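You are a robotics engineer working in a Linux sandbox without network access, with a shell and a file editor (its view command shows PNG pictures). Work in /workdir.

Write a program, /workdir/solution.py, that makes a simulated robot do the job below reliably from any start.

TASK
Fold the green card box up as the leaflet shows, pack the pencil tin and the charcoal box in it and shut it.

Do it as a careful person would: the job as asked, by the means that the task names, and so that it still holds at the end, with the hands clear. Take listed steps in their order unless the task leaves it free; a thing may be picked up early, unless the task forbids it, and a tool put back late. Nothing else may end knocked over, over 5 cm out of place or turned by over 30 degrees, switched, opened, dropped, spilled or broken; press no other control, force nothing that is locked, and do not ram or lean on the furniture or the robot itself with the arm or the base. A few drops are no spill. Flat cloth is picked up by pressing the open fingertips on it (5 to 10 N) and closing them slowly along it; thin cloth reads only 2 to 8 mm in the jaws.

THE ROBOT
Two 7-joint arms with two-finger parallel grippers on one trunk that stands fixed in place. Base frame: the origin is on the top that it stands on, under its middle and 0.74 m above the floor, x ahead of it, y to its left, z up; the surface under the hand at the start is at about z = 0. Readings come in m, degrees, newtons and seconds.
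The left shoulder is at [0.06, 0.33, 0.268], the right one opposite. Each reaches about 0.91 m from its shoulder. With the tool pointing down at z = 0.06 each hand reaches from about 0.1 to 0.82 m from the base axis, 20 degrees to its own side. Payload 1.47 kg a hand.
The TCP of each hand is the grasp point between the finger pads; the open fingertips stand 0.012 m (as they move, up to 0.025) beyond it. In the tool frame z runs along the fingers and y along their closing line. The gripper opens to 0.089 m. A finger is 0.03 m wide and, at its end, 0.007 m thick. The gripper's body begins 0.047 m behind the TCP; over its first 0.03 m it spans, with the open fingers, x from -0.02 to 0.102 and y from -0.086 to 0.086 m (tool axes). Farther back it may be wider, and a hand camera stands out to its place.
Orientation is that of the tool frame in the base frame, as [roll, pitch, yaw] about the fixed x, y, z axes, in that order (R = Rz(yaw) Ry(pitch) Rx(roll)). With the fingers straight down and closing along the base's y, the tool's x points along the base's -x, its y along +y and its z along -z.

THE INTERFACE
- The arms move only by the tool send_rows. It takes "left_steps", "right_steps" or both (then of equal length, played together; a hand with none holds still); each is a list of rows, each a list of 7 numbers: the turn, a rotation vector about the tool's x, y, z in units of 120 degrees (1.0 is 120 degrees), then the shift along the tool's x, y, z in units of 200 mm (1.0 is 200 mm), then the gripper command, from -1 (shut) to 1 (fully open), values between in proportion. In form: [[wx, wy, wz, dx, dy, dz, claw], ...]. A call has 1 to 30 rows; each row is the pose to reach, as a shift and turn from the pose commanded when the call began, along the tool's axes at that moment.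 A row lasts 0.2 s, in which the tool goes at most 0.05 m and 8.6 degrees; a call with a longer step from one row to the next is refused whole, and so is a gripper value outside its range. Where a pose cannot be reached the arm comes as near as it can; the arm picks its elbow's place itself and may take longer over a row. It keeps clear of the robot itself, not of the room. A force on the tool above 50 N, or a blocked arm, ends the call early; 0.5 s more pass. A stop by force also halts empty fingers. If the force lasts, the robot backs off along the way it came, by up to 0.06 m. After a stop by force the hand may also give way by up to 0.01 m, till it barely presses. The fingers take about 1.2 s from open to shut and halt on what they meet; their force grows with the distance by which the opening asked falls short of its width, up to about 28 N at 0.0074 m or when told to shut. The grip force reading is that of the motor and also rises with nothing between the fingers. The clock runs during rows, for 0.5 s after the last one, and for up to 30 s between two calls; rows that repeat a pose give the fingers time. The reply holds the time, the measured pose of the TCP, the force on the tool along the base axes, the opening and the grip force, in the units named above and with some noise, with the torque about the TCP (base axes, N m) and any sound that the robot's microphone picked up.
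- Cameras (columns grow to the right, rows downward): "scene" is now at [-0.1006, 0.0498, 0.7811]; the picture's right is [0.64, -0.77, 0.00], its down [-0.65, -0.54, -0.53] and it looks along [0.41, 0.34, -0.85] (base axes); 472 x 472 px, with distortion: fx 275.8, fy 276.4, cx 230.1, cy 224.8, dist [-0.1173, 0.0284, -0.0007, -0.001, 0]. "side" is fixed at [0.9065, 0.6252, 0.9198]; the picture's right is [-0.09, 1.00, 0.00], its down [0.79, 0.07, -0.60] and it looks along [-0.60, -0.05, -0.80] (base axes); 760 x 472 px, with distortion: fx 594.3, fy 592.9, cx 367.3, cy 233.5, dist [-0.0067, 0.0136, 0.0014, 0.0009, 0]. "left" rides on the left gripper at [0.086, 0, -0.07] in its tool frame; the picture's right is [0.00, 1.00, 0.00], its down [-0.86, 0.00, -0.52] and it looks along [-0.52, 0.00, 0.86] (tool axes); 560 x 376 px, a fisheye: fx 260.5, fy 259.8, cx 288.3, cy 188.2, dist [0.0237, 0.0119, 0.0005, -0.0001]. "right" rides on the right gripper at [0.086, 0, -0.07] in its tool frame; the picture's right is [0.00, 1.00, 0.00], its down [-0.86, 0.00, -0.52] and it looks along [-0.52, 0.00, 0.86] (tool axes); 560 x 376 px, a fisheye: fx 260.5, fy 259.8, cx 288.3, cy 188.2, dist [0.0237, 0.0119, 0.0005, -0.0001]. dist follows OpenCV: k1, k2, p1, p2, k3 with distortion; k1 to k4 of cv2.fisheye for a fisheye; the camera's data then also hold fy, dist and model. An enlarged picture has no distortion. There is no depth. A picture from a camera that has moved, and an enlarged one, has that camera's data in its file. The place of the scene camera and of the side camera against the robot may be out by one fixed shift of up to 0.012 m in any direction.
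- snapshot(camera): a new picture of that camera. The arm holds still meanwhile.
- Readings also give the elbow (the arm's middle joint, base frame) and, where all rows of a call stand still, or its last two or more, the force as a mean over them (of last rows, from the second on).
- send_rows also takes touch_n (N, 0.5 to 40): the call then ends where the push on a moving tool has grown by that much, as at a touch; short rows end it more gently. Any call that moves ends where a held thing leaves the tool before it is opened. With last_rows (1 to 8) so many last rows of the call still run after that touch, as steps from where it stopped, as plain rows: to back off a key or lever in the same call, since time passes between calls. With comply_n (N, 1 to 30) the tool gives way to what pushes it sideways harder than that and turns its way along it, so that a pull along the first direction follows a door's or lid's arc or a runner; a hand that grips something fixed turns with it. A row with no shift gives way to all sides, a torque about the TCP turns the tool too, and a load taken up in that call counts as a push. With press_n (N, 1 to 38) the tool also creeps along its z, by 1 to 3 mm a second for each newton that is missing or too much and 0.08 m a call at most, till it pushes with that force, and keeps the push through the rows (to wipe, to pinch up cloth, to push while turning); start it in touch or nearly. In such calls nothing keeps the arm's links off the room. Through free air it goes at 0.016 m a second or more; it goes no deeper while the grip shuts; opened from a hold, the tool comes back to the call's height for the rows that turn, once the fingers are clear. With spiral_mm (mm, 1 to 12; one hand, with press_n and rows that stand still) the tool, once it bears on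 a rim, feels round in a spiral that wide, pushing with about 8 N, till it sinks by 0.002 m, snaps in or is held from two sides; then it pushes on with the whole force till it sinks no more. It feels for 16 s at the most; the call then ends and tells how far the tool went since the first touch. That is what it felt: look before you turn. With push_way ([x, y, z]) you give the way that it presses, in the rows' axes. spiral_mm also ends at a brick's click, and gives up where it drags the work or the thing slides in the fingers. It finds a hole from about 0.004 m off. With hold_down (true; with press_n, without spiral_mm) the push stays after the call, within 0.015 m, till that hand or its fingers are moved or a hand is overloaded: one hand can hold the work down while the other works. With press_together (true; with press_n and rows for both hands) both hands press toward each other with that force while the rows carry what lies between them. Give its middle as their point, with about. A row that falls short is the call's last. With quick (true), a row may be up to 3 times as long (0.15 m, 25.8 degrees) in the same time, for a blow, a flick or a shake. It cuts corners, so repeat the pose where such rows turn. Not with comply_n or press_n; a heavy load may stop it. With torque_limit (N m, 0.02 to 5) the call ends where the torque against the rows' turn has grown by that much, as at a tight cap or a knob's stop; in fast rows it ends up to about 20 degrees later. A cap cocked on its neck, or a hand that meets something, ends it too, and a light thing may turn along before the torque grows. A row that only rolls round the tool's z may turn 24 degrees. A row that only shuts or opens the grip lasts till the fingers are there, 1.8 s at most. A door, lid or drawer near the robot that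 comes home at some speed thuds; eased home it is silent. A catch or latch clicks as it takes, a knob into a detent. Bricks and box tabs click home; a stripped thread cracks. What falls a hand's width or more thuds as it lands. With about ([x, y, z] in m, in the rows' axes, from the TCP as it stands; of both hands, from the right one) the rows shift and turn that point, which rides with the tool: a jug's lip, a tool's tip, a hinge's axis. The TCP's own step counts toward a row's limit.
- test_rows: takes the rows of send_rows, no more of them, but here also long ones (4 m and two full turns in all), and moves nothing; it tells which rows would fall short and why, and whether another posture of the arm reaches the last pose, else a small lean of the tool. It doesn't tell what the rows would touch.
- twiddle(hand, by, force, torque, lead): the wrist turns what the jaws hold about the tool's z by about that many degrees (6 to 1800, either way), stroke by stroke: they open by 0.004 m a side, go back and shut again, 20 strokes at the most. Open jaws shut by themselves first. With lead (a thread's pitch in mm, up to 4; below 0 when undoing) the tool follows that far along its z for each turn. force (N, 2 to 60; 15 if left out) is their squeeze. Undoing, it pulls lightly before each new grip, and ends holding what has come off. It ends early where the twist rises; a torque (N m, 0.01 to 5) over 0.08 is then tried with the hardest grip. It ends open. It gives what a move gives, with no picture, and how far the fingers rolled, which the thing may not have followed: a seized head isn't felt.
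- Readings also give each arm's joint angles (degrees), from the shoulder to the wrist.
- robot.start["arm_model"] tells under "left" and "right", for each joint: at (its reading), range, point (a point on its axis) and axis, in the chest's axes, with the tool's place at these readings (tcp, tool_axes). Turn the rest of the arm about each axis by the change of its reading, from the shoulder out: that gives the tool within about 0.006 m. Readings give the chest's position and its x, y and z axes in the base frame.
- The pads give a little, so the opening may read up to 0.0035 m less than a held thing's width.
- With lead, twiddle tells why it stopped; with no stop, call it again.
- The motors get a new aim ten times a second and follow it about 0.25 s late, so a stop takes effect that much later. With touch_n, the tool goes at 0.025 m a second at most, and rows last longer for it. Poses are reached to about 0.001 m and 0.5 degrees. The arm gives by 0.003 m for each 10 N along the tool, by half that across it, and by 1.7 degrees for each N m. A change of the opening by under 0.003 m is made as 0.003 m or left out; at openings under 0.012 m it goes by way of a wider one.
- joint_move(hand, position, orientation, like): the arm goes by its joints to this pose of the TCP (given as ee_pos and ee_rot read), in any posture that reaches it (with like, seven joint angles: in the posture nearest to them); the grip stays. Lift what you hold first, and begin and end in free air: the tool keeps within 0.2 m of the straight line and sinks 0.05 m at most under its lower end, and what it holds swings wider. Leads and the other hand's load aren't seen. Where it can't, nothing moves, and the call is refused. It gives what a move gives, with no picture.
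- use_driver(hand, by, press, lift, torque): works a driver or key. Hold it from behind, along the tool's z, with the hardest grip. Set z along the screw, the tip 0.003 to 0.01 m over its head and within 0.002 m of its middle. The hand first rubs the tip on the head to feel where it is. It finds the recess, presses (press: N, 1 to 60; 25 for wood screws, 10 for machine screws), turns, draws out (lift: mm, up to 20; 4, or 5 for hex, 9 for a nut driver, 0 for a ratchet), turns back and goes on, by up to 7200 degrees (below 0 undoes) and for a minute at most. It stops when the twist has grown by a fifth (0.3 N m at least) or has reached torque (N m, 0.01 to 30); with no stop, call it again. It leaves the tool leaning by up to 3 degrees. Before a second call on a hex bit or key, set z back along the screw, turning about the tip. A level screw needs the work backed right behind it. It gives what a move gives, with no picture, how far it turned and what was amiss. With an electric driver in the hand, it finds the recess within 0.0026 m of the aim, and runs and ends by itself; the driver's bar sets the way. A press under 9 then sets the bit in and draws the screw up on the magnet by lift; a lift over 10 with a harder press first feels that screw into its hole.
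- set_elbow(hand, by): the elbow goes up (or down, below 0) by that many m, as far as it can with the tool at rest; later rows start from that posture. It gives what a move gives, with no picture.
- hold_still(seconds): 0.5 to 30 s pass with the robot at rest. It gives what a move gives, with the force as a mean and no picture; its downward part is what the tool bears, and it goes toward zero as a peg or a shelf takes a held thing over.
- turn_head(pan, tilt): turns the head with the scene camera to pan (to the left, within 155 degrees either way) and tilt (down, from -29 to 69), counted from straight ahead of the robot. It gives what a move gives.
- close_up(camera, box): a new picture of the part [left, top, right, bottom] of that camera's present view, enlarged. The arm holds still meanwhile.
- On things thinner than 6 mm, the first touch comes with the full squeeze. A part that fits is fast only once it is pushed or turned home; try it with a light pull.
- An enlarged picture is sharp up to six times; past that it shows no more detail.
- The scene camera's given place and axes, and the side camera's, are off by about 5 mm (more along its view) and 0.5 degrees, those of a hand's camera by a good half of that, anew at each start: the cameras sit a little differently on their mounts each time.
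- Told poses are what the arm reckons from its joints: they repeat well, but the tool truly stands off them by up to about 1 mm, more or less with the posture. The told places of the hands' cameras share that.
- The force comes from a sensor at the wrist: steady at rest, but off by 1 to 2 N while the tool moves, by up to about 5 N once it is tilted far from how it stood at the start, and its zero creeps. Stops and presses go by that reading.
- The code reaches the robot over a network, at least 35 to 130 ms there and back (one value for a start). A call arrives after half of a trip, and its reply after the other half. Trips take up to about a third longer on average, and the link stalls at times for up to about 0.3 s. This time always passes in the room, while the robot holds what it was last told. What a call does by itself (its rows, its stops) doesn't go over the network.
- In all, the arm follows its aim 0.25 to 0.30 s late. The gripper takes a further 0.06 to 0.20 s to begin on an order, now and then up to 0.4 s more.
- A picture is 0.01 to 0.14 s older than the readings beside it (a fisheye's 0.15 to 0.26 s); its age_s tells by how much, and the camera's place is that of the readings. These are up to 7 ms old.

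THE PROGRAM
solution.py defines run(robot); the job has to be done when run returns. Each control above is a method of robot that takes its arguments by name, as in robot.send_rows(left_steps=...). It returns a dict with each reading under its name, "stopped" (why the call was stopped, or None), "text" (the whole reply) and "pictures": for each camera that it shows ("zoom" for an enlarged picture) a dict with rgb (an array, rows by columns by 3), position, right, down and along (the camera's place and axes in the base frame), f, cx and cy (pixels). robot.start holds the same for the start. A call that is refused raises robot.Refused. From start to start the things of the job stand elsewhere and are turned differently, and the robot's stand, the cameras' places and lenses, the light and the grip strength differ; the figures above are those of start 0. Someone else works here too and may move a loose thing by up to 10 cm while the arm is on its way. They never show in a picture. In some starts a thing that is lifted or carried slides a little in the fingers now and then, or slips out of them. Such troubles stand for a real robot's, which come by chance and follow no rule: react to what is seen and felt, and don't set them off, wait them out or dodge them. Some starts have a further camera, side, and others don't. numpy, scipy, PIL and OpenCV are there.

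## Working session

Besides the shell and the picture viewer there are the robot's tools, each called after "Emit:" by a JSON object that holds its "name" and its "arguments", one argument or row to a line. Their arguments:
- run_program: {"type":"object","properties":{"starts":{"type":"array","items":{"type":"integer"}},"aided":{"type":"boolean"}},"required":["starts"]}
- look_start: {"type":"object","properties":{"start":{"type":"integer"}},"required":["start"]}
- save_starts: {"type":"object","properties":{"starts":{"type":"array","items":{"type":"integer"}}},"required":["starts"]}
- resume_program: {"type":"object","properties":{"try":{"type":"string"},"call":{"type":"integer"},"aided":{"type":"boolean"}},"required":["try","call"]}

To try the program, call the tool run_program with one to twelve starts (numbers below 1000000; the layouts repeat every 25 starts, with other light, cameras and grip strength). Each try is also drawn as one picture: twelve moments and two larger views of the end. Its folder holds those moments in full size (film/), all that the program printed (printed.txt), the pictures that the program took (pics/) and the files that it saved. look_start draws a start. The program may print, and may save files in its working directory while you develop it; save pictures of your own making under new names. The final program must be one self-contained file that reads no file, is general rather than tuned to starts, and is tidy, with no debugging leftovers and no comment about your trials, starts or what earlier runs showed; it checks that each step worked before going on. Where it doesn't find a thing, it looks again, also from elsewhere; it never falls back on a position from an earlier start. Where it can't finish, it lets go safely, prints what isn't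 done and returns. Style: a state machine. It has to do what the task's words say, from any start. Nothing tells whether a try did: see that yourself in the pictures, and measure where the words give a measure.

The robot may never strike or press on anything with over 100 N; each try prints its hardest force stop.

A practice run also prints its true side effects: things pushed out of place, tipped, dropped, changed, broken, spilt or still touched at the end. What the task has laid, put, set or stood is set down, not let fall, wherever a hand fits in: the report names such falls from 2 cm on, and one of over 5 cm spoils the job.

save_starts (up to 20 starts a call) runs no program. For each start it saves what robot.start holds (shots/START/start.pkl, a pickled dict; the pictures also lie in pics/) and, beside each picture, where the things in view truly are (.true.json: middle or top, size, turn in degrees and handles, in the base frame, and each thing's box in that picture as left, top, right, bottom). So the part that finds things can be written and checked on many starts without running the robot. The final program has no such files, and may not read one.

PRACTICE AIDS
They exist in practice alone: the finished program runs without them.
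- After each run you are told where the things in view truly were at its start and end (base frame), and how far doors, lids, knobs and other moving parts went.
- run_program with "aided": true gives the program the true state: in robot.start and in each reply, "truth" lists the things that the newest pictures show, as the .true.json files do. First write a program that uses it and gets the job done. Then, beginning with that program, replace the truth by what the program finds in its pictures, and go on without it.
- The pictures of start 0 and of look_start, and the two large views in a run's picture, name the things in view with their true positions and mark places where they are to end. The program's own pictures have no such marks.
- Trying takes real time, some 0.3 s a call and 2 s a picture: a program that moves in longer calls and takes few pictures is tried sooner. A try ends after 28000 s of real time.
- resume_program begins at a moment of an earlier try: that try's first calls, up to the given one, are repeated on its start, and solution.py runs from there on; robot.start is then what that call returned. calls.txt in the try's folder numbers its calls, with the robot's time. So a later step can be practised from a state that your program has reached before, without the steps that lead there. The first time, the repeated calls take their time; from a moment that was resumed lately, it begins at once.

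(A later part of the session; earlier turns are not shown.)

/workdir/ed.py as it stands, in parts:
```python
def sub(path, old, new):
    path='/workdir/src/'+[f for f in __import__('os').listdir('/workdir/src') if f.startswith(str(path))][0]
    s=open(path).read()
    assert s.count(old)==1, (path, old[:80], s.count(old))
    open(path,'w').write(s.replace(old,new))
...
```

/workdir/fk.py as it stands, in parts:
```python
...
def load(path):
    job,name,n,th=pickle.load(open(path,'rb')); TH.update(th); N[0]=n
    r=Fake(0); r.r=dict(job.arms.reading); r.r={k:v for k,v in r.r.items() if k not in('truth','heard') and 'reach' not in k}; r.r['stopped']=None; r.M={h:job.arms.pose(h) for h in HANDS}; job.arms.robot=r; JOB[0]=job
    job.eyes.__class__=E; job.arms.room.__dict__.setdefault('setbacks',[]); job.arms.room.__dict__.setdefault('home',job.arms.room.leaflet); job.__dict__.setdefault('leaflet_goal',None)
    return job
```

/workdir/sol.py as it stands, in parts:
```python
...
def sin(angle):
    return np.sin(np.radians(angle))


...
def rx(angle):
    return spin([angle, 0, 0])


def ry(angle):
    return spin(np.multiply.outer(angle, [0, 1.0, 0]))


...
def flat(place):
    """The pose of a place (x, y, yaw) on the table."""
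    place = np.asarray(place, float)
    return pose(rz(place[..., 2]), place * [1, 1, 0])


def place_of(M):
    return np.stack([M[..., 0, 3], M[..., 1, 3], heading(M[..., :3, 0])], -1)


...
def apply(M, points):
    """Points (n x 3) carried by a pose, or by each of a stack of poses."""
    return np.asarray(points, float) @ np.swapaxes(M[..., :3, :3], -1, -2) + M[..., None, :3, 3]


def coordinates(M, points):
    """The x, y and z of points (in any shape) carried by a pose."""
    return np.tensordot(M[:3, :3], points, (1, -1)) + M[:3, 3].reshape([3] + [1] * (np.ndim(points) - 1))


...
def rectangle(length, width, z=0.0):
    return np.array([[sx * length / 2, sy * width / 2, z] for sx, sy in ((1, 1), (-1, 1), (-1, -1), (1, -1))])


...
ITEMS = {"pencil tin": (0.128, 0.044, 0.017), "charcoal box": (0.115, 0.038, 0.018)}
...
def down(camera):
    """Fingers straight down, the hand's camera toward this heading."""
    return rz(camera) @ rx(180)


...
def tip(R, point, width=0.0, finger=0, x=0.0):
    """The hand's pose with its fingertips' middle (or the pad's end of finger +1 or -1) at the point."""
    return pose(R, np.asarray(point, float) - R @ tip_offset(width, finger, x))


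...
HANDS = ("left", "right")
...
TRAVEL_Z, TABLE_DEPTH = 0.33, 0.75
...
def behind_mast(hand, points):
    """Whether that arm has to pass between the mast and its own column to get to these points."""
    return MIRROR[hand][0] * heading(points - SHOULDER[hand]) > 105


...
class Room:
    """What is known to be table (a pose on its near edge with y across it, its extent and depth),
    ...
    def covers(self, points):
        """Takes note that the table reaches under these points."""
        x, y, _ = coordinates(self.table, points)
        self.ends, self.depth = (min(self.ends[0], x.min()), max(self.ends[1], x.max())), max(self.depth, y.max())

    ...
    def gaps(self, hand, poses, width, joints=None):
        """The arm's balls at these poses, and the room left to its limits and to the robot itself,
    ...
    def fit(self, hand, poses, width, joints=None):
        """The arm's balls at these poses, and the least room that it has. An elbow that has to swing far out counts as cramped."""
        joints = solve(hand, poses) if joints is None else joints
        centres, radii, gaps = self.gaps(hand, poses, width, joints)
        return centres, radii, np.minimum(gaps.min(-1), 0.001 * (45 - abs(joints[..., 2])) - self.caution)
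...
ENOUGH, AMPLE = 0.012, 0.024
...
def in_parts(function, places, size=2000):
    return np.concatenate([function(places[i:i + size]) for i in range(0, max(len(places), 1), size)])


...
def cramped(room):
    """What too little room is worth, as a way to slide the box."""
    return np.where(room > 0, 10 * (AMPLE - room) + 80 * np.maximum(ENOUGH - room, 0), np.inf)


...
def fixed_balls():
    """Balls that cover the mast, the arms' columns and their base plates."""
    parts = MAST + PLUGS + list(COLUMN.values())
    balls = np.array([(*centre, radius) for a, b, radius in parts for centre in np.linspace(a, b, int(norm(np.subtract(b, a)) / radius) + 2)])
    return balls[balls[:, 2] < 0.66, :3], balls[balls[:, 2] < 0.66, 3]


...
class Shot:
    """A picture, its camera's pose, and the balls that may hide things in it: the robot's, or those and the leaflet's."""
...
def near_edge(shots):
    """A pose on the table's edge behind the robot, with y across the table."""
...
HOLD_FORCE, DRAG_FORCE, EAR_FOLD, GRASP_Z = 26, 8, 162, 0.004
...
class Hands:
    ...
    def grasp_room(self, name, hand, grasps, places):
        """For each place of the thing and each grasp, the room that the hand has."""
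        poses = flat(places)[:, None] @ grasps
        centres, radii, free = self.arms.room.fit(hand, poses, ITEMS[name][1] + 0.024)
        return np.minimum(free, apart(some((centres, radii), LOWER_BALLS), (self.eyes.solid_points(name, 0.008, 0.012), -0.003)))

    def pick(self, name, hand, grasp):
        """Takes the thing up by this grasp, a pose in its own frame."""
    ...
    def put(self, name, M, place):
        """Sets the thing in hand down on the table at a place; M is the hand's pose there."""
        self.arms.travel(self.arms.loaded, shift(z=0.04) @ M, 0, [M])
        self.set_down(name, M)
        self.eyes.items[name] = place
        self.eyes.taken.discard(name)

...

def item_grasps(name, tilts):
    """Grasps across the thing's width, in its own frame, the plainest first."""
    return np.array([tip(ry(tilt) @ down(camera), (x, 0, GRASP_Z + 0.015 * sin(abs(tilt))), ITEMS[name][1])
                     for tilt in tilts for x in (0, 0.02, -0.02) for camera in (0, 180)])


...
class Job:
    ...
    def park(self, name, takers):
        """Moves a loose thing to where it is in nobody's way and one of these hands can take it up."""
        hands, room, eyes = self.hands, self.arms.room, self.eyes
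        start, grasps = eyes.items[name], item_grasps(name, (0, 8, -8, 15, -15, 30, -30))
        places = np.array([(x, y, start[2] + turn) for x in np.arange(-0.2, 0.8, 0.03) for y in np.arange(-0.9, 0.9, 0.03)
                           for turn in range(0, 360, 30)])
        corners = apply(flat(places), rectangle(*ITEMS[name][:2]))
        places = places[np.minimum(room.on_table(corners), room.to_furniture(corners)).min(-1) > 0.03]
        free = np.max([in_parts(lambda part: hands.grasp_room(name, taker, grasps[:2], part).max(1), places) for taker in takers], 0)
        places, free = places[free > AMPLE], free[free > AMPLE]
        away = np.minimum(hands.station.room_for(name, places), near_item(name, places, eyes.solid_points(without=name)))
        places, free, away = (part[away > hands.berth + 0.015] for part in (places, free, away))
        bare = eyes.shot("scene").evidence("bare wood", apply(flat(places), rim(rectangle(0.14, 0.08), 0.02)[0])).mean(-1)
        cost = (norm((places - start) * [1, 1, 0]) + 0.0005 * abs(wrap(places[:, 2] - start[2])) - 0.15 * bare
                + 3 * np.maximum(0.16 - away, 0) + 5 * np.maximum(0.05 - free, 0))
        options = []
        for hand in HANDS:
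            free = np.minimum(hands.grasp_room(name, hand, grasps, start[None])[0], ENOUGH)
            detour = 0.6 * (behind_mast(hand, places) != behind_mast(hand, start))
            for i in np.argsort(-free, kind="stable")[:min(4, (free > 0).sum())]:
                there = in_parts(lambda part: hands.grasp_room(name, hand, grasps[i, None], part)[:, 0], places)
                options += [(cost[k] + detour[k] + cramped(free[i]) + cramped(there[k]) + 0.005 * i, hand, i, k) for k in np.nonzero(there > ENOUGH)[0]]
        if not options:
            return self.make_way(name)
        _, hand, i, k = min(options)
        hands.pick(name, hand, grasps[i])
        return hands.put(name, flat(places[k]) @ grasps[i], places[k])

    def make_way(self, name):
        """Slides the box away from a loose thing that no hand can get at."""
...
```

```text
truly, parts that move: green card box left lid wing turns from 90 (shut) to 0 (open) degrees: 0 at the start, 0 to 156.1 on the way, 92.6 at the end; green card box right side turns from 90 (shut) to 0 (open) degrees: 0 at the start, 0 to 149.5 on the way, 89.6 at the end; green card box right front ear turns from 90 (shut) to 0 (open) degrees: -0 at the start, -39.4 to 157 on the way, 89.6 at the end; green card box front wall turns from 90 (shut) to 0 (open) degrees: -0 at the start, -0.1 to 90.6 on the way, 89.5 at the end; green card box wall top turns from 90 (shut) to 0 (open) degrees: -0 at the start, -0 to 97.5 on the way, 81.4 at the end; green card box inner wall turns from 90 (shut) to 0 (open) degrees: 0 at the start, 0 to 110.4 on the way, 97.7 at the end; green card box left back ear turns from 90 (shut) to 0 (open) degrees: 0 at the start, -31.2 to 157.7 on the way, 91.3 at the end; green card box right back ear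 turns from 90 (shut) to 0 (open) degrees: 0 at the start, -39.4 to 156.7 on the way, 89.5 at the end
Trouble: the right arm falls short.
Trouble: the back wall stands at 28 degrees.
The box is folded, packed and shut.

start 4021: the program ran to its end; ended at 1350 s after 740 calls; force stops 0; side effects: none; picture: runs/097_start4021/film.png
truly, at the start (base frame, m): green card box middle [0.308, 0.415, 0.002], turned 108.0 degrees; pencil tin middle [0.556, 0.553, 0.009], turned 174.0 degrees; green card box inside top [0.307, 0.415, 0.003], turned 108.0 degrees; charcoal box middle [0.033, 0.152, 0.009], turned 71.0 degrees; green card box leaflet middle [0.565, 0.157, 0.133], turned -132.0 degrees; green card box left side middle [0.342, 0.309, 0.002], turned to 0.0 degrees (shut 90.0, open 0.0); green card box left front ear middle [0.444, 0.342, 0.002], turned to -0.0 degrees (shut 90.0, open 0.0); green card box left back ear middle [0.241, 0.278, 0.002], turned to 0.0 degrees (shut 90.0, open 0.0); green card box right back ear middle [0.174, 0.489, 0.002], turned to 0.0 degrees (shut 90.0, open 0.0); green card box right lid wing middle [0.077, 0.448, 0.002], turned to 0.0 degrees (shut 90.0, open 0.0)
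truly, at the end (base frame, m): green card box middle [0.405, 0.492, 0.002], turned 147.0 degrees; pencil tin middle [0.42, 0.507, 0.012], turned -34.0 degrees; green card box inside top [0.404, 0.49, 0.003], turned 147.0 degrees; charcoal box middle [0.382, 0.457, 0.012], turned 147.0 degrees; green card box wall top middle [0.447, 0.558, 0.051], turned to 83.6 degrees (shut 90.0, open 0.0); green card box lid middle [0.401, 0.486, 0.047], turned to 94.7 degrees (shut 90.0, open 0.0); green card box front wall middle [0.449, 0.561, 0.026], turned to 89.4 degrees (shut 90.0, open 0.0); green card box inner wall middle [0.445, 0.555, 0.027], turned to 95.5 degrees (shut 90.0, open 0.0); green card box lid flap middle [0.442, 0.551, 0.024], turned to 85.0 degrees (shut 90.0, open 0.0); green card box right front ear middle [0.398, 0.589, 0.026], turned to 89.6 degrees (shut 90.0, open 0.0); green card box left front ear middle [0.495, 0.527, 0.026], turned to 89.6 degrees (shut 90.0, open 0.0); green card box back wall middle [0.36, 0.422, 0.026], turned to 87.7 degrees (shut 90.0, open 0.0); green card box left back ear middle [0.413, 0.394, 0.026], turned to 90.3 degrees (shut 90.0, open 0.0); green card box right back ear middle [0.313, 0.458, 0.026], turned to 90.3 degrees (shut 90.0, open 0.0); green card box left lid wing middle [0.472, 0.443, 0.028], turned to 87.9 degrees (shut 90.0, open 0.0); green card box right lid wing middle [0.334, 0.531, 0.028], turned to 92.1 degrees (shut 90.0, open 0.0)
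truly, parts that move: green card box left side turns from 90 (shut) to 0 (open) degrees: 0 at the start, 0 to 150.5 on the way, 89.7 at the end; green card box left front ear turns from 90 (shut) to 0 (open) degrees: -0 at the start, -42.9 to 157 on the way, 89.6 at the end; green card box left back ear turns from 90 (shut) to 0 (open) degrees: 0 at the start, -42.8 to 156.3 on the way, 90.3 at the end; green card box right back ear turns from 90 (shut) to 0 (open) degrees: 0 at the start, -27.2 to 158.9 on the way, 90.3 at the end; green card box right lid wing turns from 90 (shut) to 0 (open) degrees: 0 at the start, 0 to 155.1 on the way, 92.1 at the end; green card box right side turns from 90 (shut) to 0 (open) degrees: 0 at the start, 0 to 145.9 on the way, 89.3 at the end; green card box right front ear turns from 90 (shut) to 0 (open) degrees: -0 at the start, -27.2 to 157 on the way, 89.6 at the end; green card box front wall turns from 90 (shut) to 0 (open) degrees: -0 at the start, -0.1 to 90.6 on the way, 89.4 at the end
Trouble: the left arm was stopped: stopped in row 5 (left hand): the held thing left the tool; the commanded pose is now the measured one.
Trouble: the pencil tin has been moved.
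Trouble: the pencil tin has been moved.
Trouble: the pencil tin has been moved.
Trouble: the pencil tin has been moved.
Trouble: the pencil tin has been moved.
Trouble: the left arm was stopped: stopped in row 3 (left hand): the held thing left the tool; the commanded pose is now the measured one.
The box is folded, packed and shut.
```

```bash
cd /workdir; ls -la runs/097_start4015 | head -20; cat runs/097_start4015/printed.txt | tail -40; tail -25 runs/097_start4015/calls.txt; echo ====; ls -la --time-style=full-iso runs/097_start4015/pics | tail -6; echo; tail -60 runs/097_start4006/calls.txt | awk '{printf "%s:%s:%s  ", $1,$2,substr($4,1,6)} END {print ""}'; ls runs/097_start4006/pics | grep png | sort -n | tail -25 | tr '\n' ' '; free -m; nproc
```

```text
total 1372
drwxr-xr-x   4 agent agent    4096 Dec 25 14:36 .
drwxr-xr-x 190 agent agent    4096 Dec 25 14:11 ..
-rw-r--r--   1 agent agent   11970 Jan  1  1970 calls.txt
drwxr-xr-x   2 agent agent    4096 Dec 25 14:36 film
-rw-r--r--   1 agent agent 1236736 Jan  1  1970 film.png
drwxr-xr-x   2 agent agent   12288 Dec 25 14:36 pics
-rw-r--r--   1 agent agent       0 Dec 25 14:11 printed.txt
-rw-r--r--   1 agent agent  129595 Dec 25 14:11 solution.py
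532 923.9 s snapshot
533 927.1 s send_rows
534 929.7 s send_rows
535 930.9 s set_elbow
536 931.0 s snapshot
537 932.3 s send_rows
538 935.3 s send_rows
539 938.1 s send_rows
540 939.3 s send_rows
541 942.5 s send_rows
542 944.3 s send_rows
543 945.2 s set_elbow
544 947.4 s send_rows
545 948.3 s set_elbow
546 949.4 s hold_still
547 950.6 s send_rows
548 950.7 s snapshot
549 950.8 s snapshot
550 952.4 s send_rows
551 957.0 s send_rows
552 959.2 s send_rows
553 960.8 s send_rows
554 962.8 s send_rows
555 962.9 s snapshot
556 963.0 s snapshot
====
-rw-r--r-- 1 agent agent    270 1970-01-01 00:00:00.000000000 +0000 595_right.json
-rw-r--r-- 1 agent agent 286321 1970-01-01 00:00:00.000000000 +0000 595_right.png
-rw-r--r-- 1 agent agent    275 1970-01-01 00:00:00.000000000 +0000 601_left.json
-rw-r--r-- 1 agent agent 343709 1970-01-01 00:00:00.000000000 +0000 601_left.png
-rw-r--r-- 1 agent agent    277 1970-01-01 00:00:00.000000000 +0000 602_scene.json
-rw-r--r-- 1 agent agent 292193 1970-01-01 00:00:00.000000000 +0000 602_scene.png

468:795.4:send_r  469:796.3:set_el  470:797.4:send_r  471:798.3:set_el  472:799.6:send_r  473:800.4:set_el  474:801.6:send_r  475:802.5:set_el  476:803.7:send_r  477:804.6:set_el  478:805.8:send_r  479:806.7:set_el  480:808.0:send_r  481:808.9:set_el  482:810.0:send_r  483:810.9:set_el  484:811.0:snapsh  485:842.1:send_r  486:843.0:set_el  487:845.4:send_r  488:846.2:set_el  489:847.6:send_r  490:848.5:set_el  491:849.6:hold_s  492:850.7:send_r  493:853.1:send_r  494:855.1:send_r  495:856.1:hold_s  496:857.3:send_r  497:857.4:snapsh  498:858.6:send_r  499:861.6:send_r  500:865.4:send_r  501:867.1:send_r  502:867.9:send_r  503:867.9:snapsh  504:868.5:snapsh  505:870.9:snapsh  506:872.0:send_r  507:872.8:send_r  508:872.8:snapsh  509:873.4:snapsh  510:875.2:snapsh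  511:876.2:send_r  512:877.0:send_r  513:877.1:snapsh  514:877.7:snapsh  515:879.6:snapsh  516:880.7:send_r  517:881.5:send_r  518:881.5:snapsh  519:882.2:snapsh  520:884.3:snapsh  521:885.4:send_r  522:886.1:send_r  523:886.2:snapsh  524:886.8:snapsh  525:888.9:snapsh  526:890.0:send_r  527:890.8:send_r  
478_scene.png 480_left.png 481_right.png 489_left.png 490_right.png 503_left.png 504_right.png 505_scene.png 524_right.png 538_left.png 544_left.png 545_scene.png 546_scene.png 549_left.png 550_scene.png 551_scene.png 554_left.png 555_scene.png 556_scene.png 559_left.png 560_scene.png 561_scene.png 564_left.png 565_scene.png 566_scene.png                total        used        free      shared  buff/cache   available
Mem:            3984         381        3557          13         294        3602
Swap:              0           0           0
2
```

View /workdir/runs/097_start4006/film.png

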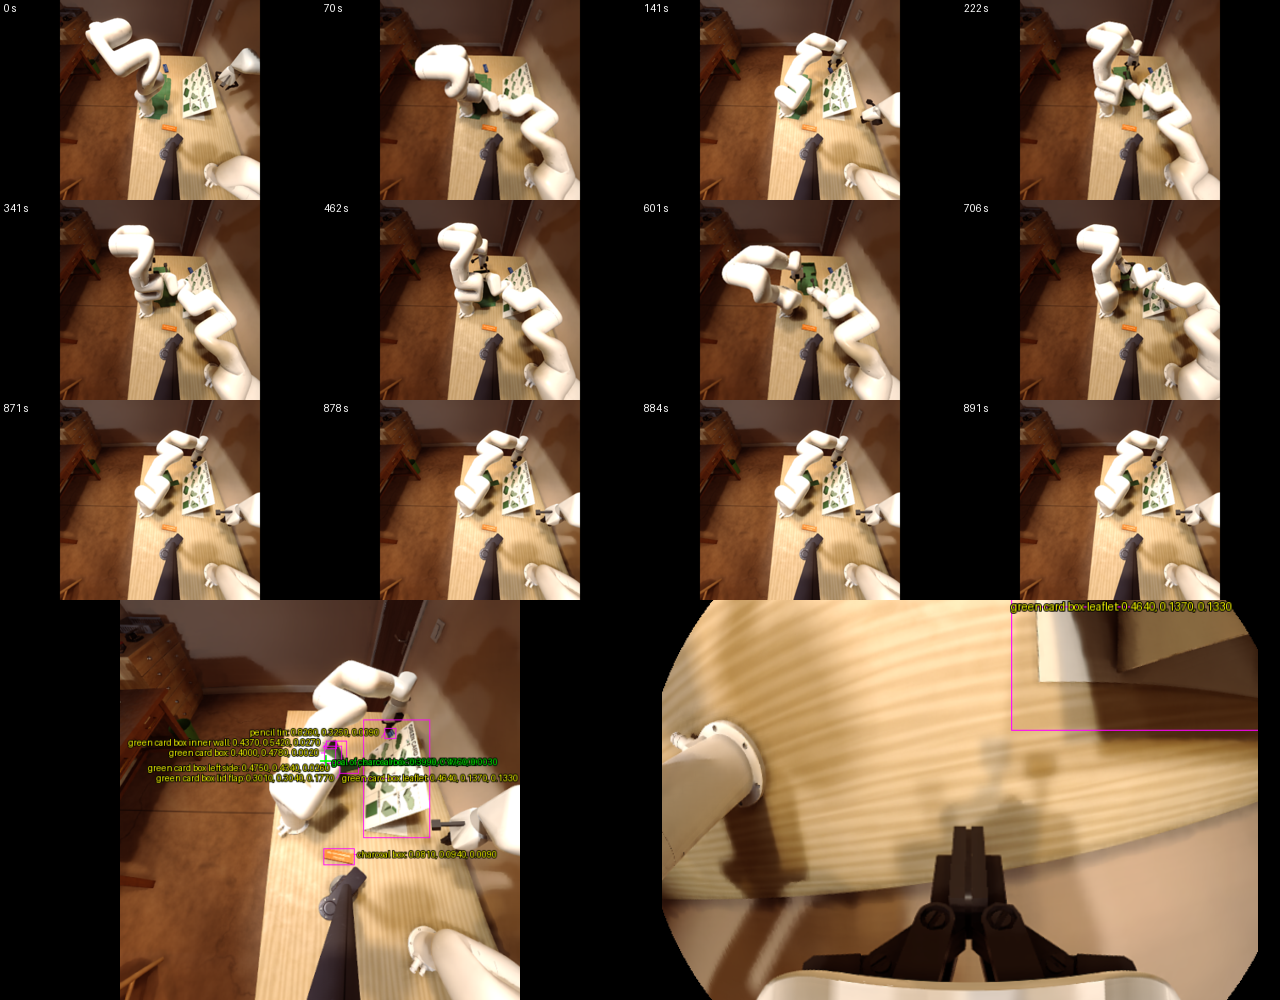

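View /workdir/runs/097_start4015/film.png

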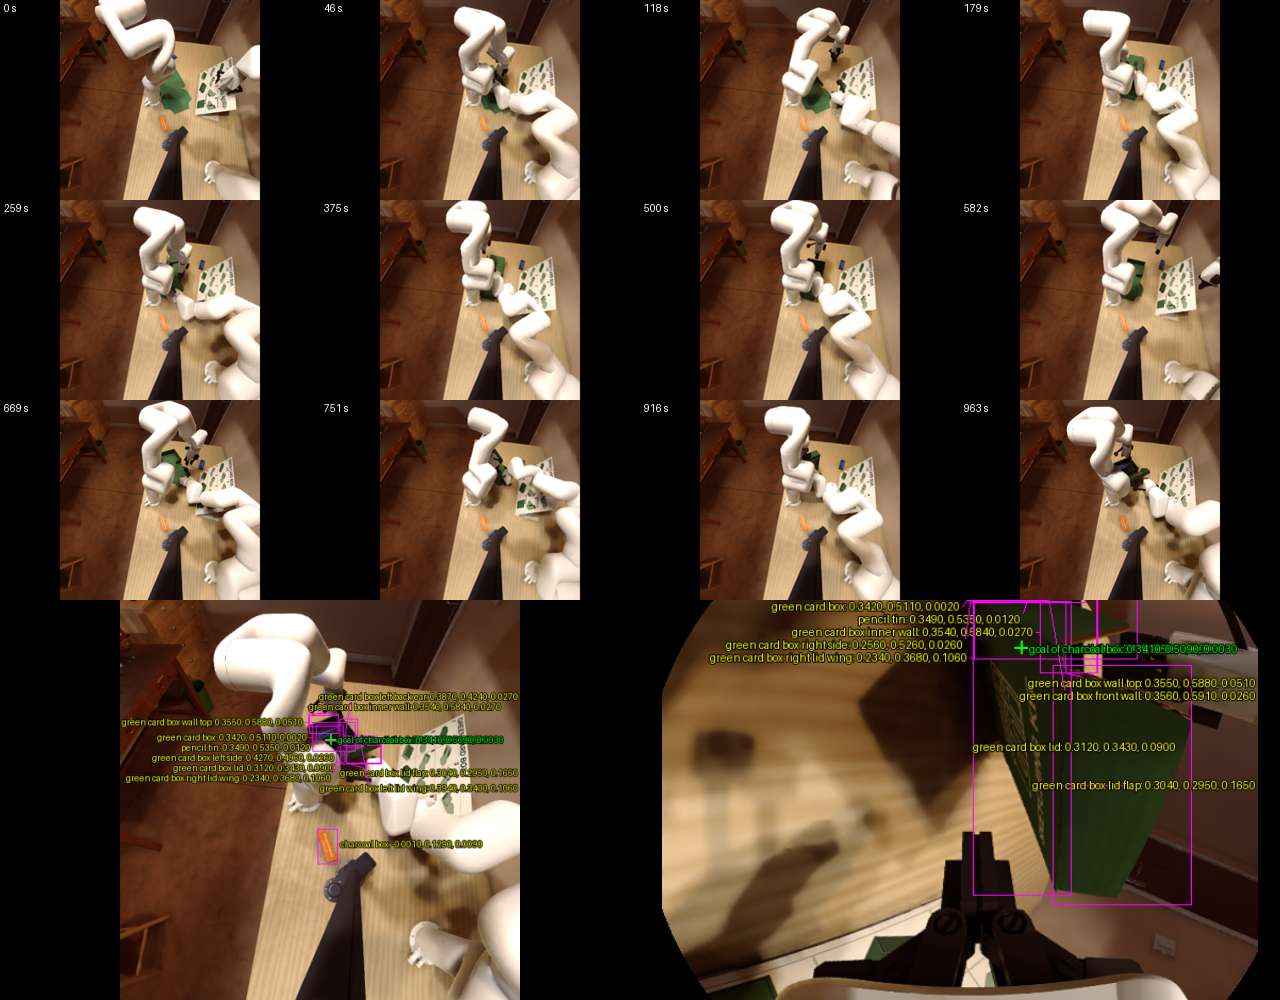

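View /workdir/runs/097_start4006/pics/538_left.png

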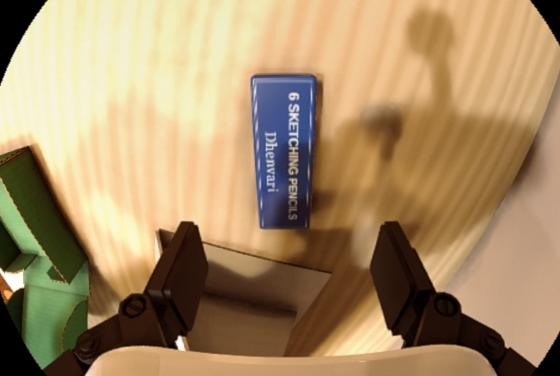

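View /workdir/runs/097_start4006/pics/544_left.png

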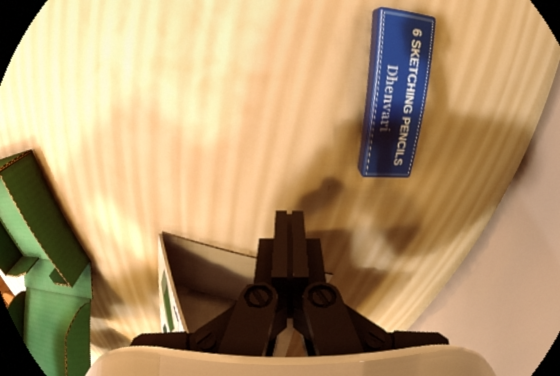

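```bash
cd /workdir; export OMP_NUM_THREADS=1 OPENBLAS_NUM_THREADS=1; sed -n '/^def rate/,/^def near_item/p' src/30_plan.py; grep -n "in_parts" sol.py | cut -c1-170; ls shots | tr '\n' ' ' | cut -c1-400; echo; grep -n "def nominal_room" -A14 offl.py
cat > memfake.py <<'EOF'
import sys,resource,inspect,time; sys.path.insert(0,'/workdir')
import sol
peak=[0]
_ip=sol.in_parts
def ip(f,p,*a):
    r=_ip(f,p,*a); m=resource.getrusage(0).ru_maxrss//1024
    if m>peak[0]+15: peak[0]=m; print('# MEM',m,[(x.function,x.lineno) for x in inspect.stack(0)[1:3]],len(p),flush=True)
    return r
sol.in_parts=ip
exec(open('/workdir/fake.py').read())
print('# MEM end',resource.getrusage(0).ru_maxrss//1024)
EOF
(timeout 150 python memfake.py 15 > /tmp/m15.txt 2>&1 &) ; sleep 1; echo started
```

```text
def rate(room, stage, card, hands, places):
    """For each place, the room (up to AMPLE) that a stage has there, then the best turn for each of its needs."""
    B, rating = flat(places), np.zeros((len(places), 1 + len(stage.needs)))
    score = rating[:, 0]
    score[:] = np.minimum(card_room(room, card, stage.firm, places), AMPLE)
    steady = np.zeros((len(places), len(hand_balls(0)) + ARM_BALLS, 3))
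    for k, need in enumerate(stage.needs):
        best, leans = np.full(len(places), -1.0), need.turns[0][2, 2] > -0.99
        in_reach = norm(apply(B, need.points) - SHOULDER[hands[need.role]] * [1, 1, 0]).max(-1) < (0.88 if leans else 0.75)
        for j, poses in enumerate(need.poses):
            rows = np.nonzero((score > 0) & (best < score) & in_reach)[0]
            joints = (solve_in_turn if need.role == WORKING and leans else solve)(hands[need.role], B[rows, None] @ poses)
            centres, radii, free = room.fit(hands[need.role], B[rows, None] @ poses, need.width, joints)
            free = np.minimum(np.minimum(free.min(-1), wrist_room(joints) if need.tilts else 1), score[rows])
            if k:
                mine, other = (centres[free > 0], radii), (steady[rows[free > 0], None], radii)
                arms_apart = np.minimum(apart(some(mine, 0, ARM_BALLS), other), apart(some(mine, ARM_BALLS), some(other, 0, ARM_BALLS)))
                free[free > 0] = np.minimum(free[free > 0], arms_apart.min(-1) - room.caution)
            better = free > best[rows]
            best[rows[better]], rating[rows[better], 1 + k] = free[better], j
            if need.role == STEADY:
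                steady[rows[better]] = centres[better, 0]
        score[:] = best
    return rating


def grip_room(room, grips, places):
    """The room that the best grip of either hand has at each place."""
    B, best = flat(places), np.full(len(places), -1.0)
    for hand, grip in itertools.product(HANDS, grips):
        rows = np.nonzero((best < AMPLE) & (norm(places[:, :2] - SHOULDER[hand][:2]) < 0.82))[0]
        best[rows] = np.maximum(best[rows], room.fit(hand, B[rows] @ grip, 0.035)[2])
    return best


def drag_room(room, places):
    """The room that the best spot for drawing the flat blank has at each place."""
    cells = np.round(apply(flat(places), DRAG_SPOTS) / 0.02)
    cells, index = np.unique(cells[..., 0] + 1j * cells[..., 1], return_inverse=True)
    spots = 0.02 * np.c_[cells.real, cells.imag, 0 * cells.real]
    free = grip_room(room, [tip(R, (0, 0, CARD)) for R in upright(0, 90, 180, -90)], spots)
    return np.minimum(free, room.on_table(spots) - 0.04)[index].reshape(len(places), -1).max(-1) - 0.01


def near_item(name, places, points, radii=0.0):
539:def in_parts(function, places, size=2000):
611:    return in_parts(nearest, places, 200)
634:        free = in_parts(lambda part: card_room(room, card, rectangle(0.15, 0.15), part), places)
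638:        handled = in_parts(lambda part: grip_room(room, grips, part), places[rows]) if len(grips) else drag_room(room, places[rows])
642:        blocked = in_parts(lambda part: near_items(card, items, part), self.places) < 0.02
661:        rating = in_parts(lambda part: rate(room, stage, self.card, hands, part), places)
948:            return in_parts(lambda part: keeps_clear(from_polar(hand, part), grace=0.002), polars, 300)
1002:        away, far = (in_parts(lambda part: apart(posture(hand, part, width), them), poses[good], 50) for them in (balls, shunned or balls))
1154:    found, rough = [], in_parts(scores, places, 300)
1365:    scores = in_parts(step, lines, 300)
1382:        scores = in_parts(lambda part: page_border(shots, part, np.array([0.5, 1]) * (step[0] + 0.004)), places, 500)
2335:        free = np.max([in_parts(lambda part: hands.grasp_room(name, taker, grasps[:2], part).max(1), places) for taker in takers], 0)
2347:                there = in_parts(lambda part: hands.grasp_room(name, hand, grasps[i, None], part)[:, 0], places)
0 1 10 11 12 13 14 149 15 16 17 18 19 2 20 2000 2001 2002 2004 2005 2007 2008 2009 201 2010 2011 2012 2014 2015 2016 2017 2018 2019 2020 2021 2022 2024 2025 2026 2027 2029 2030 2031 2032 2033 2034 2035 2036 2037 2038 2039 204 2041 2042 205 21 22 226 229 230 24 254 255 28 280 4 5 6 7 8 9 

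10:def nominal_room(s,th,st):
11-    tb=nominal_table(s); L=flat(pl(th['leaflet']))
12-    P=[apply(L,rectangle(.42,.193)),apply(flat(pl(th['green card box'])),rectangle(.27,.37))]
13-    P+=[apply(flat(pl(th[n])),rectangle(*ITEMS[n][:2])) for n in ITEMS]+[SHOULDER[h]+rectangle(.12,.12) for h in HANDS]
14-    r=Room(tb,.75,L); r.covers(np.vstack(P)); return r
15-def world(s):
16-    th=truth(s); return nominal_room(s,th,None),th
17-def st(p): d=p[:2]-[0.06,0.33]; return f"(s{(d[0]+d[1])*70.7:.0f} t{(d[0]-d[1])*70.7:.0f} {p[2]:.0f})"
18-def th_of(s):
19-    th=truth(s)
20-    for o in ALL:
21-        if o%25==s%25: th={**truth(o),**th}
22-    return th
23-def world(s):
24-    th=th_of(s); return nominal_room(s,th,None),th
started
```

```bash
cd /workdir; export OMP_NUM_THREADS=1 OPENBLAS_NUM_THREADS=1; sed -n '/^class Shot/,/def evidence/p' src/50_shot.py | head -50; cat runs/097_start4006/pics/000_scene.json; grep -n "^def tip" -A12 sol.py; grep -n "^ITEMS" sol.py
```

```text
class Shot:
    """A picture, its camera's pose, and the balls that may hide things in it: the robot's, or those and the leaflet's."""

    def __init__(self, picture, robot, hand=None):
        self.picture, self.robot, self.balls, self.hand = picture, robot, robot, hand
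        axes = Rotation.from_matrix(np.array([picture["right"], picture["down"], picture["along"]]).T).as_matrix()
        self.told = self.camera = pose(axes, picture["position"])
        self.colours = np.moveaxis(balanced(cv2.GaussianBlur(picture["rgb"].astype(np.float32), (0, 0), 0.7) + 6), -1, 0)
        self.charts = {}

    def sample(self, pixels):
        """Red, green and blue at the pixels."""
        return np.array([map_coordinates(plane, np.moveaxis(pixels, -1, 0)[::-1], order=1, mode="nearest") for plane in self.colours])

    def chart(self, thing):
        """From -1 to 1, how much each pixel looks like the thing; 0 where it is too dark or shows the robot."""
        if thing not in self.charts:
            red, green, blue = self.colours
            chart = np.clip(LOOKS[thing](red / green, blue / green, green), -1, 1) * np.clip(self.colours.max(0) / 15 - 1, 0, 1)
            if thing in ITEMS and self.hand:
                chart = cv2.morphologyEx(chart, cv2.MORPH_CLOSE, np.ones((13, 13)))
            if thing == "charcoal box":    # glare may hide its colour
                chart[(chart < 0) & (self.picture["rgb"][..., 0] > 248)] *= 0.25
            (centres, radii), turns = self.robot if thing == "leaflet" else self.balls, np.arange(0, 360, 20)[:, None]
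            for ray, radius in zip(centres - self.camera[:3, 3], radii):
                if norm(ray) > max(radius + 0.005, 0.055) and dot(unit(ray), self.camera[:3, 2]) > 0.3:
                    across = unit(np.cross(ray, UP + 0.01))
                    ring = ray + (cos(turns) * across + sin(turns) * np.cross(unit(ray), across)) * radius / np.sqrt(1 - radius ** 2 / dot(ray, ray))
                    cv2.fillConvexPoly(chart, cv2.convexHull(self.project(ring + self.camera[:3, 3])[0].astype(np.int32)), 0)
            self.charts[thing] = chart
        return self.charts[thing]

    def evidence(self, thing, points):
{"position": [-0.1057, 0.0541, 0.7803], "right": [0.7055, -0.7087, 0.0], "down": [-0.6035, -0.6008, -0.5243], "along": [0.3716, 0.3699, -0.8515], "f": 223.0, "cx": 230.1, "cy": 224.8, "fy": 223.5, "dist": [-0.1173, 0.0284, -0.0007, -0.001, 0], "model": "radial", "age_s": 0.033}218:def tip(R, point, width=0.0, finger=0, x=0.0):
219-    """The hand's pose with its fingertips' middle (or the pad's end of finger +1 or -1) at the point."""
220-    return pose(R, np.asarray(point, float) - R @ tip_offset(width, finger, x))
221-
222-
223:def tip_offset(width, finger=0, x=0.0):
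224-    return np.array([x, finger * width / 2, np.sqrt(0.055 ** 2 - (width / 2 - 0.0089) ** 2) - 0.0297])
225-
226-
227-# ---------------------------------------------------------------------------------- arms and room
228-
229-SHOULDER = {"left": np.array([0.06, 0.33, 0.268]), "right": np.array([0.06, -0.33, 0.268])}
230-HANDS = ("left", "right")
231-OTHER = {"left": "right", "right": "left"}
232-UP = np.array([0.0, 0.0, 1.0])
233-MAST = [((0, 0, 0.1), (-0.13, 0, 0.75), 0.03), ((-0.06, 0, 0.09), (0.05, 0, 0.11), 0.04), ((0, 0, 0), (0, 0, 0.05), 0.055)]
234-COLUMN = {hand: (SHOULDER[hand] * [1, 1, 0], SHOULDER[hand], 0.068) for hand in HANDS}
235-PLUGS = [(foot + [0, 0, 0.025], foot + [-0.085, 0, 0.025], 0.025) for foot, _, _ in COLUMN.values()]
148:ITEMS = {"pencil tin": (0.128, 0.044, 0.017), "charcoal box": (0.115, 0.038, 0.018)}
```

```bash
cd /workdir; export OMP_NUM_THREADS=1 OPENBLAS_NUM_THREADS=1; cat > t_far.py <<'EOF'
import sys,json; sys.path.insert(0,'/workdir')
from sol import *
from PIL import Image
np.set_printoptions(precision=3,suppress=True,linewidth=200)
p=json.load(open('runs/097_start4006/pics/000_scene.json')); p['rgb']=np.array(Image.open('runs/097_start4006/pics/000_scene.png').convert('RGB'))
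table=near_edge([Shot(p,fixed_balls())]); print(place_of(table))
room=Room(table,TABLE_DEPTH,flat((0.464,0.137,-144)))
room.covers(apply(flat((0.553,0.568,-126)),rectangle(.128,.044))); tin=np.array([0.826,0.325,-126.]); room.covers(apply(flat(tin),rectangle(.128,.044)))
print('depth',room.depth,room.ends,coordinates(room.table,tin*[1,1,0]))
name='pencil tin'
for tilt in (0,15,-15,30,-30,40,-40,50,-50):
  for roll in (0,10,-10):
    out=[]
    for x in (0,.02,-.02,.04,-.04):
      for cam in (0,180):
        G=tip(rx(roll)@ry(tilt)@down(cam),(x,0,GRASP_Z+0.015*sin(abs(tilt))),.044); M=(flat(tin)@G)[None]
        g=room.gaps('left',M,.068)[2][0]; f=room.fit('left',M,.068)[2][0]
        out.append(f"{f*1000:5.0f}{'lrabcd'[np.argmin(g)] if g.min()<=f else 'j'}")
    print(tilt,roll,*out)
EOF
python t_far.py; grep '^# MEM\|END' /tmp/m15.txt
```

```text
[  -0.208    0.216 -136.   ]
depth 0.75 (np.float64(-0.8867866015803536), np.float64(0.2709167644790089)) [-0.82  0.64  0.  ]
0 0  -741l  -741l  -511l  -511l  -977l  -977l  -289l  -289l -1220l -1220l
0 10  -435l  -435l    -0l    -0l  -541l  -541l    12l    12l  -717l  -717l
0 -10 -1603l -1603l -1390l -1390l -1824l -1824l -1186l -1186l -2051l -2051l
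15 0 -1002l -1002l    -1l    -1l -1019l -1019l   -16a   -16a -1078l -1078l
15 10    12a    12a    -4a    -4a    13l    13l   -15a   -15a     2l     2l
15 -10 -1661l -1661l -1574l -1574l -1767l -1767l -1507l -1507l -1891l -1891l
-15 0 -1900l -1900l -1693l -1693l -2122l -2122l -1504l -1504l -2356l -2356l
-15 10 -1733l -1733l -1603l -1603l -1893l -1893l -1509l -1509l -2080l -2080l
-15 -10 -2434l -2434l -2204l -2204l -2673l -2673l -1983l -1983l -2918l -2918l
30 0   -29a   -29a   -46a   -46a   -11a   -11a   -42a   -42a    -1l    -1l
30 10   -29a   -29a   -31a   -31a   -20a   -20a   -42a   -42a    -3a    -3a
30 -10 -2545l -2545l -2554l -2554l -2545l -2545l    -7a    -7a -2556l -2556l
-30 0 -3238l -3238l -3032l -3032l -3458l -3458l -2842l -2842l -3689l -3689l
-30 10 -3094l -3094l -2924l -2924l -3284l -3284l -2775l -2775l -3490l -3490l
-30 -10 -3590l -3590l -3366l -3366l -3824l -3824l -3153l -3153l -4067l -4067l
40 0   -53a   -53a   -49a   -49a   -38a   -38a   -44a   -44a   -20a   -20a
40 10   -43a   -43a   -46a   -46a   -41a   -41a   -50a   -50a   -29a   -29a
40 -10   -16a   -16a   -19a   -19a -3265l -3265l   -23a   -23a -3231l -3231l
-40 0 -4151l -4151l -3941l -3941l -4373l -4373l -3744l -3744l -4606l -4606l
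-40 10 -4032l -4032l -3841l -3841l -4237l -4237l -3668l -3668l -4456l -4456l
-40 -10 -4414l -4414l -4192l -4192l -4646l -4646l -3980l -3980l -4887l -4887l
50 0   -55a   -55a   -50a   -50a   -59a   -59a   -44a   -44a   -41a   -41a
50 10   -65a   -65a   -69a   -69a   -61a   -61a   -72a   -72a   -49a   -49a
50 -10   -35a   -35a   -39a   -39a   -31a   -31a   -41a   -41a   -34a   -34a
-50 0 -5062l -5062l -4848l -4848l -5287l -5287l -4645l -4645l -5522l -5522l
-50 10 -4980l -4980l -4776l -4776l -5197l -5197l -4584l -4584l -5425l -5425l
-50 -10 -5244l -5244l -5023l -5023l -5475l -5475l -4812l -4812l -5714l -5714l
# MEM 248 [('__init__', 661), ('stations', 685)] 10680
# MEM 408 [('park', 2335), ('clear', 2270)] 5126
```

```bash
cd /workdir; export OMP_NUM_THREADS=1 OPENBLAS_NUM_THREADS=1; grep '^# MEM\|END' /tmp/m15.txt; pkill -f memfake; cp -r src src_097; python - <<'EOF'
from ed import *
sub(60, '''def item_grasps(name, tilts):
    """Grasps across the thing's width, in its own frame, the plainest first."""
    return np.array([tip(ry(tilt) @ down(camera), (x, 0, GRASP_Z + 0.015 * sin(abs(tilt))), ITEMS[name][1])
                     for tilt in tilts for x in (0, 0.02, -0.02) for camera in (0, 180)])
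''', '''def item_grasps(name, tilts, cant=0):
    """Grasps across the thing's width, in its own frame, the plainest first. The hand tilts along the thing and cants across it."""
    return np.array([tip(rx(cant) @ ry(tilt) @ down(camera), (x, 0, GRASP_Z + 0.015 * (sin(abs(tilt)) + sin(abs(cant)))), ITEMS[name][1])
                     for tilt in tilts for x in (0, 0.02, -0.02) for camera in (0, 180)])
''')
sub(70, '''        start, grasps = eyes.items[name], item_grasps(name, (0, 8, -8, 15, -15, 30, -30))
''', '''        start, tilts = eyes.items[name], (0, 8, -8, 15, -15, 22, -22, 30, -30)
        grasps = item_grasps(name, tilts)
''')
sub(70, '''hands.grasp_room(name, taker, grasps[:2], part).max(1), places) for''', '''hands.grasp_room(name, taker, grasps[:2], part).max(1), places, 100) for''')
sub(70, '''        options = []
        for hand in HANDS:
            free = np.minimum(hands.grasp_room(name, hand, grasps, start[None])[0], ENOUGH)
            detour = 0.6 * (behind_mast(hand, places) != behind_mast(hand, start))
            for i in np.argsort(-free, kind="stable")[:min(4, (free > 0).sum())]:
                there = in_parts(lambda part: hands.grasp_room(name, hand, grasps[i, None], part)[:, 0], places)
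                options += [(cost[k] + detour[k] + cramped(free[i]) + cramped(there[k]) + 0.005 * i, hand, i, k) for k in np.nonzero(there > ENOUGH)[0]]
        if not options:
            return self.make_way(name)
        _, hand, i, k = min(options)
        hands.pick(name, hand, grasps[i])
        return hands.put(name, flat(places[k]) @ grasps[i], places[k])
''', '''        options = []
        for hand, cant in itertools.product(HANDS, (0, 10, -10)):
            free = np.minimum(hands.grasp_room(name, hand, item_grasps(name, tilts, cant), start[None])[0], ENOUGH)
            total = cost + 0.6 * (behind_mast(hand, places) != behind_mast(hand, start)) + 0.1 * abs(cant)
            for i in np.argsort(-free, kind="stable")[:min(2 if cant else 4, (free > 0).sum())]:
                there = in_parts(lambda part: hands.grasp_room(name, hand, grasps[i, None], part)[:, 0], places, 200)
                options += [(total[k] + cramped(free[i]) + cramped(there[k]) + 0.005 * i, hand, cant, i, k) for k in np.nonzero(there > ENOUGH)[0]]
        if not options:
            return self.make_way(name)
        _, hand, cant, i, k = min(options)
        hands.pick(name, hand, item_grasps(name, tilts, cant)[i])    # a canted thing turns square to the pads as it is lifted
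        return hands.put(name, flat(places[k]) @ grasps[i], places[k])
''')
EOF
./build.sh; sed -n '/def park/,/def step_done/p' src/70_job.py; grep -n "^def card_points" -A12 sol.py; cat stub_res.py
```

```text
# MEM 248 [('__init__', 661), ('stations', 685)] 10680
# MEM 408 [('park', 2335), ('clear', 2270)] 5126
# MEM 1642 [('park', 2335), ('pack', 2321)] 5466
# END missing [] t=703 calls=478 wall=60 cpu=60
# MEM end 1642
    def park(self, name, takers):
        """Moves a loose thing to where it is in nobody's way and one of these hands can take it up."""
        hands, room, eyes = self.hands, self.arms.room, self.eyes
        start, tilts = eyes.items[name], (0, 8, -8, 15, -15, 22, -22, 30, -30)
        grasps = item_grasps(name, tilts)
        places = np.array([(x, y, start[2] + turn) for x in np.arange(-0.2, 0.8, 0.03) for y in np.arange(-0.9, 0.9, 0.03)
                           for turn in range(0, 360, 30)])
        corners = apply(flat(places), rectangle(*ITEMS[name][:2]))
        places = places[np.minimum(room.on_table(corners), room.to_furniture(corners)).min(-1) > 0.03]
        free = np.max([in_parts(lambda part: hands.grasp_room(name, taker, grasps[:2], part).max(1), places, 100) for taker in takers], 0)
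        places, free = places[free > AMPLE], free[free > AMPLE]
        away = np.minimum(hands.station.room_for(name, places), near_item(name, places, eyes.solid_points(without=name)))
        places, free, away = (part[away > hands.berth + 0.015] for part in (places, free, away))
        bare = eyes.shot("scene").evidence("bare wood", apply(flat(places), rim(rectangle(0.14, 0.08), 0.02)[0])).mean(-1)
        cost = (norm((places - start) * [1, 1, 0]) + 0.0005 * abs(wrap(places[:, 2] - start[2])) - 0.15 * bare
                + 3 * np.maximum(0.16 - away, 0) + 5 * np.maximum(0.05 - free, 0))
        options = []
        for hand, cant in itertools.product(HANDS, (0, 10, -10)):
            free = np.minimum(hands.grasp_room(name, hand, item_grasps(name, tilts, cant), start[None])[0], ENOUGH)
            total = cost + 0.6 * (behind_mast(hand, places) != behind_mast(hand, start)) + 0.1 * abs(cant)
            for i in np.argsort(-free, kind="stable")[:min(2 if cant else 4, (free > 0).sum())]:
                there = in_parts(lambda part: hands.grasp_room(name, hand, grasps[i, None], part)[:, 0], places, 200)
                options += [(total[k] + cramped(free[i]) + cramped(there[k]) + 0.005 * i, hand, cant, i, k) for k in np.nonzero(there > ENOUGH)[0]]
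        if not options:
            return self.make_way(name)
        _, hand, cant, i, k = min(options)
        hands.pick(name, hand, item_grasps(name, tilts, cant)[i])    # a canted thing turns square to the pads as it is lifted
        return hands.put(name, flat(places[k]) @ grasps[i], places[k])

    def make_way(self, name):
        """Slides the box away from a loose thing that no hand can get at."""
        room, eyes = self.arms.room, self.eyes
        area = Map(room, eyes.angles, eyes.loose(), eyes.place, 0.2, 15)
        near = near_items(card_points(eyes.angles, 0.03), {name: eyes.items[name]}, area.places)
        route = area.route(np.argmin(area.cost + 10 * np.maximum(0.1 - near, 0)))
        if len(route) < 2 or not len(wall_grips(eyes.angles)):
            raise Failed(f"found no way to move the {name}")
        self.hands.begin(Station(room, eyes.angles, name, Stage({}, []), HANDS, route[-1:]))
        self.hands.slide(route)
        eyes.look_at_box()

    def step_done(self):
196:def card_points(angles, spacing=0.02, names=PANELS, inset=0.0):
197-    """Points on the edges of these panels and across them."""
198-    out = []
199-    for M, (name, (_, _, outline)) in zip(panel_poses(angles), PANELS.items()):
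200-        edge, middle = np.vstack([outline, rim(outline, spacing)[0]]), outline.mean(0)
201-        if name in names:
202-            out.append(apply(M, np.vstack([edge + inset * unit(middle - edge), (edge + middle) / 2, middle])))
203-    return np.vstack(out)
204-
205-
206-# ---------------------------------------------------------------------------------- the hand
207-
208-def down(camera):
import sys; sys.path.insert(0,'/workdir'); import dev
def run(robot): dev.quiet(robot,resume='/workdir/runs/PKL',until=UNTIL)
```

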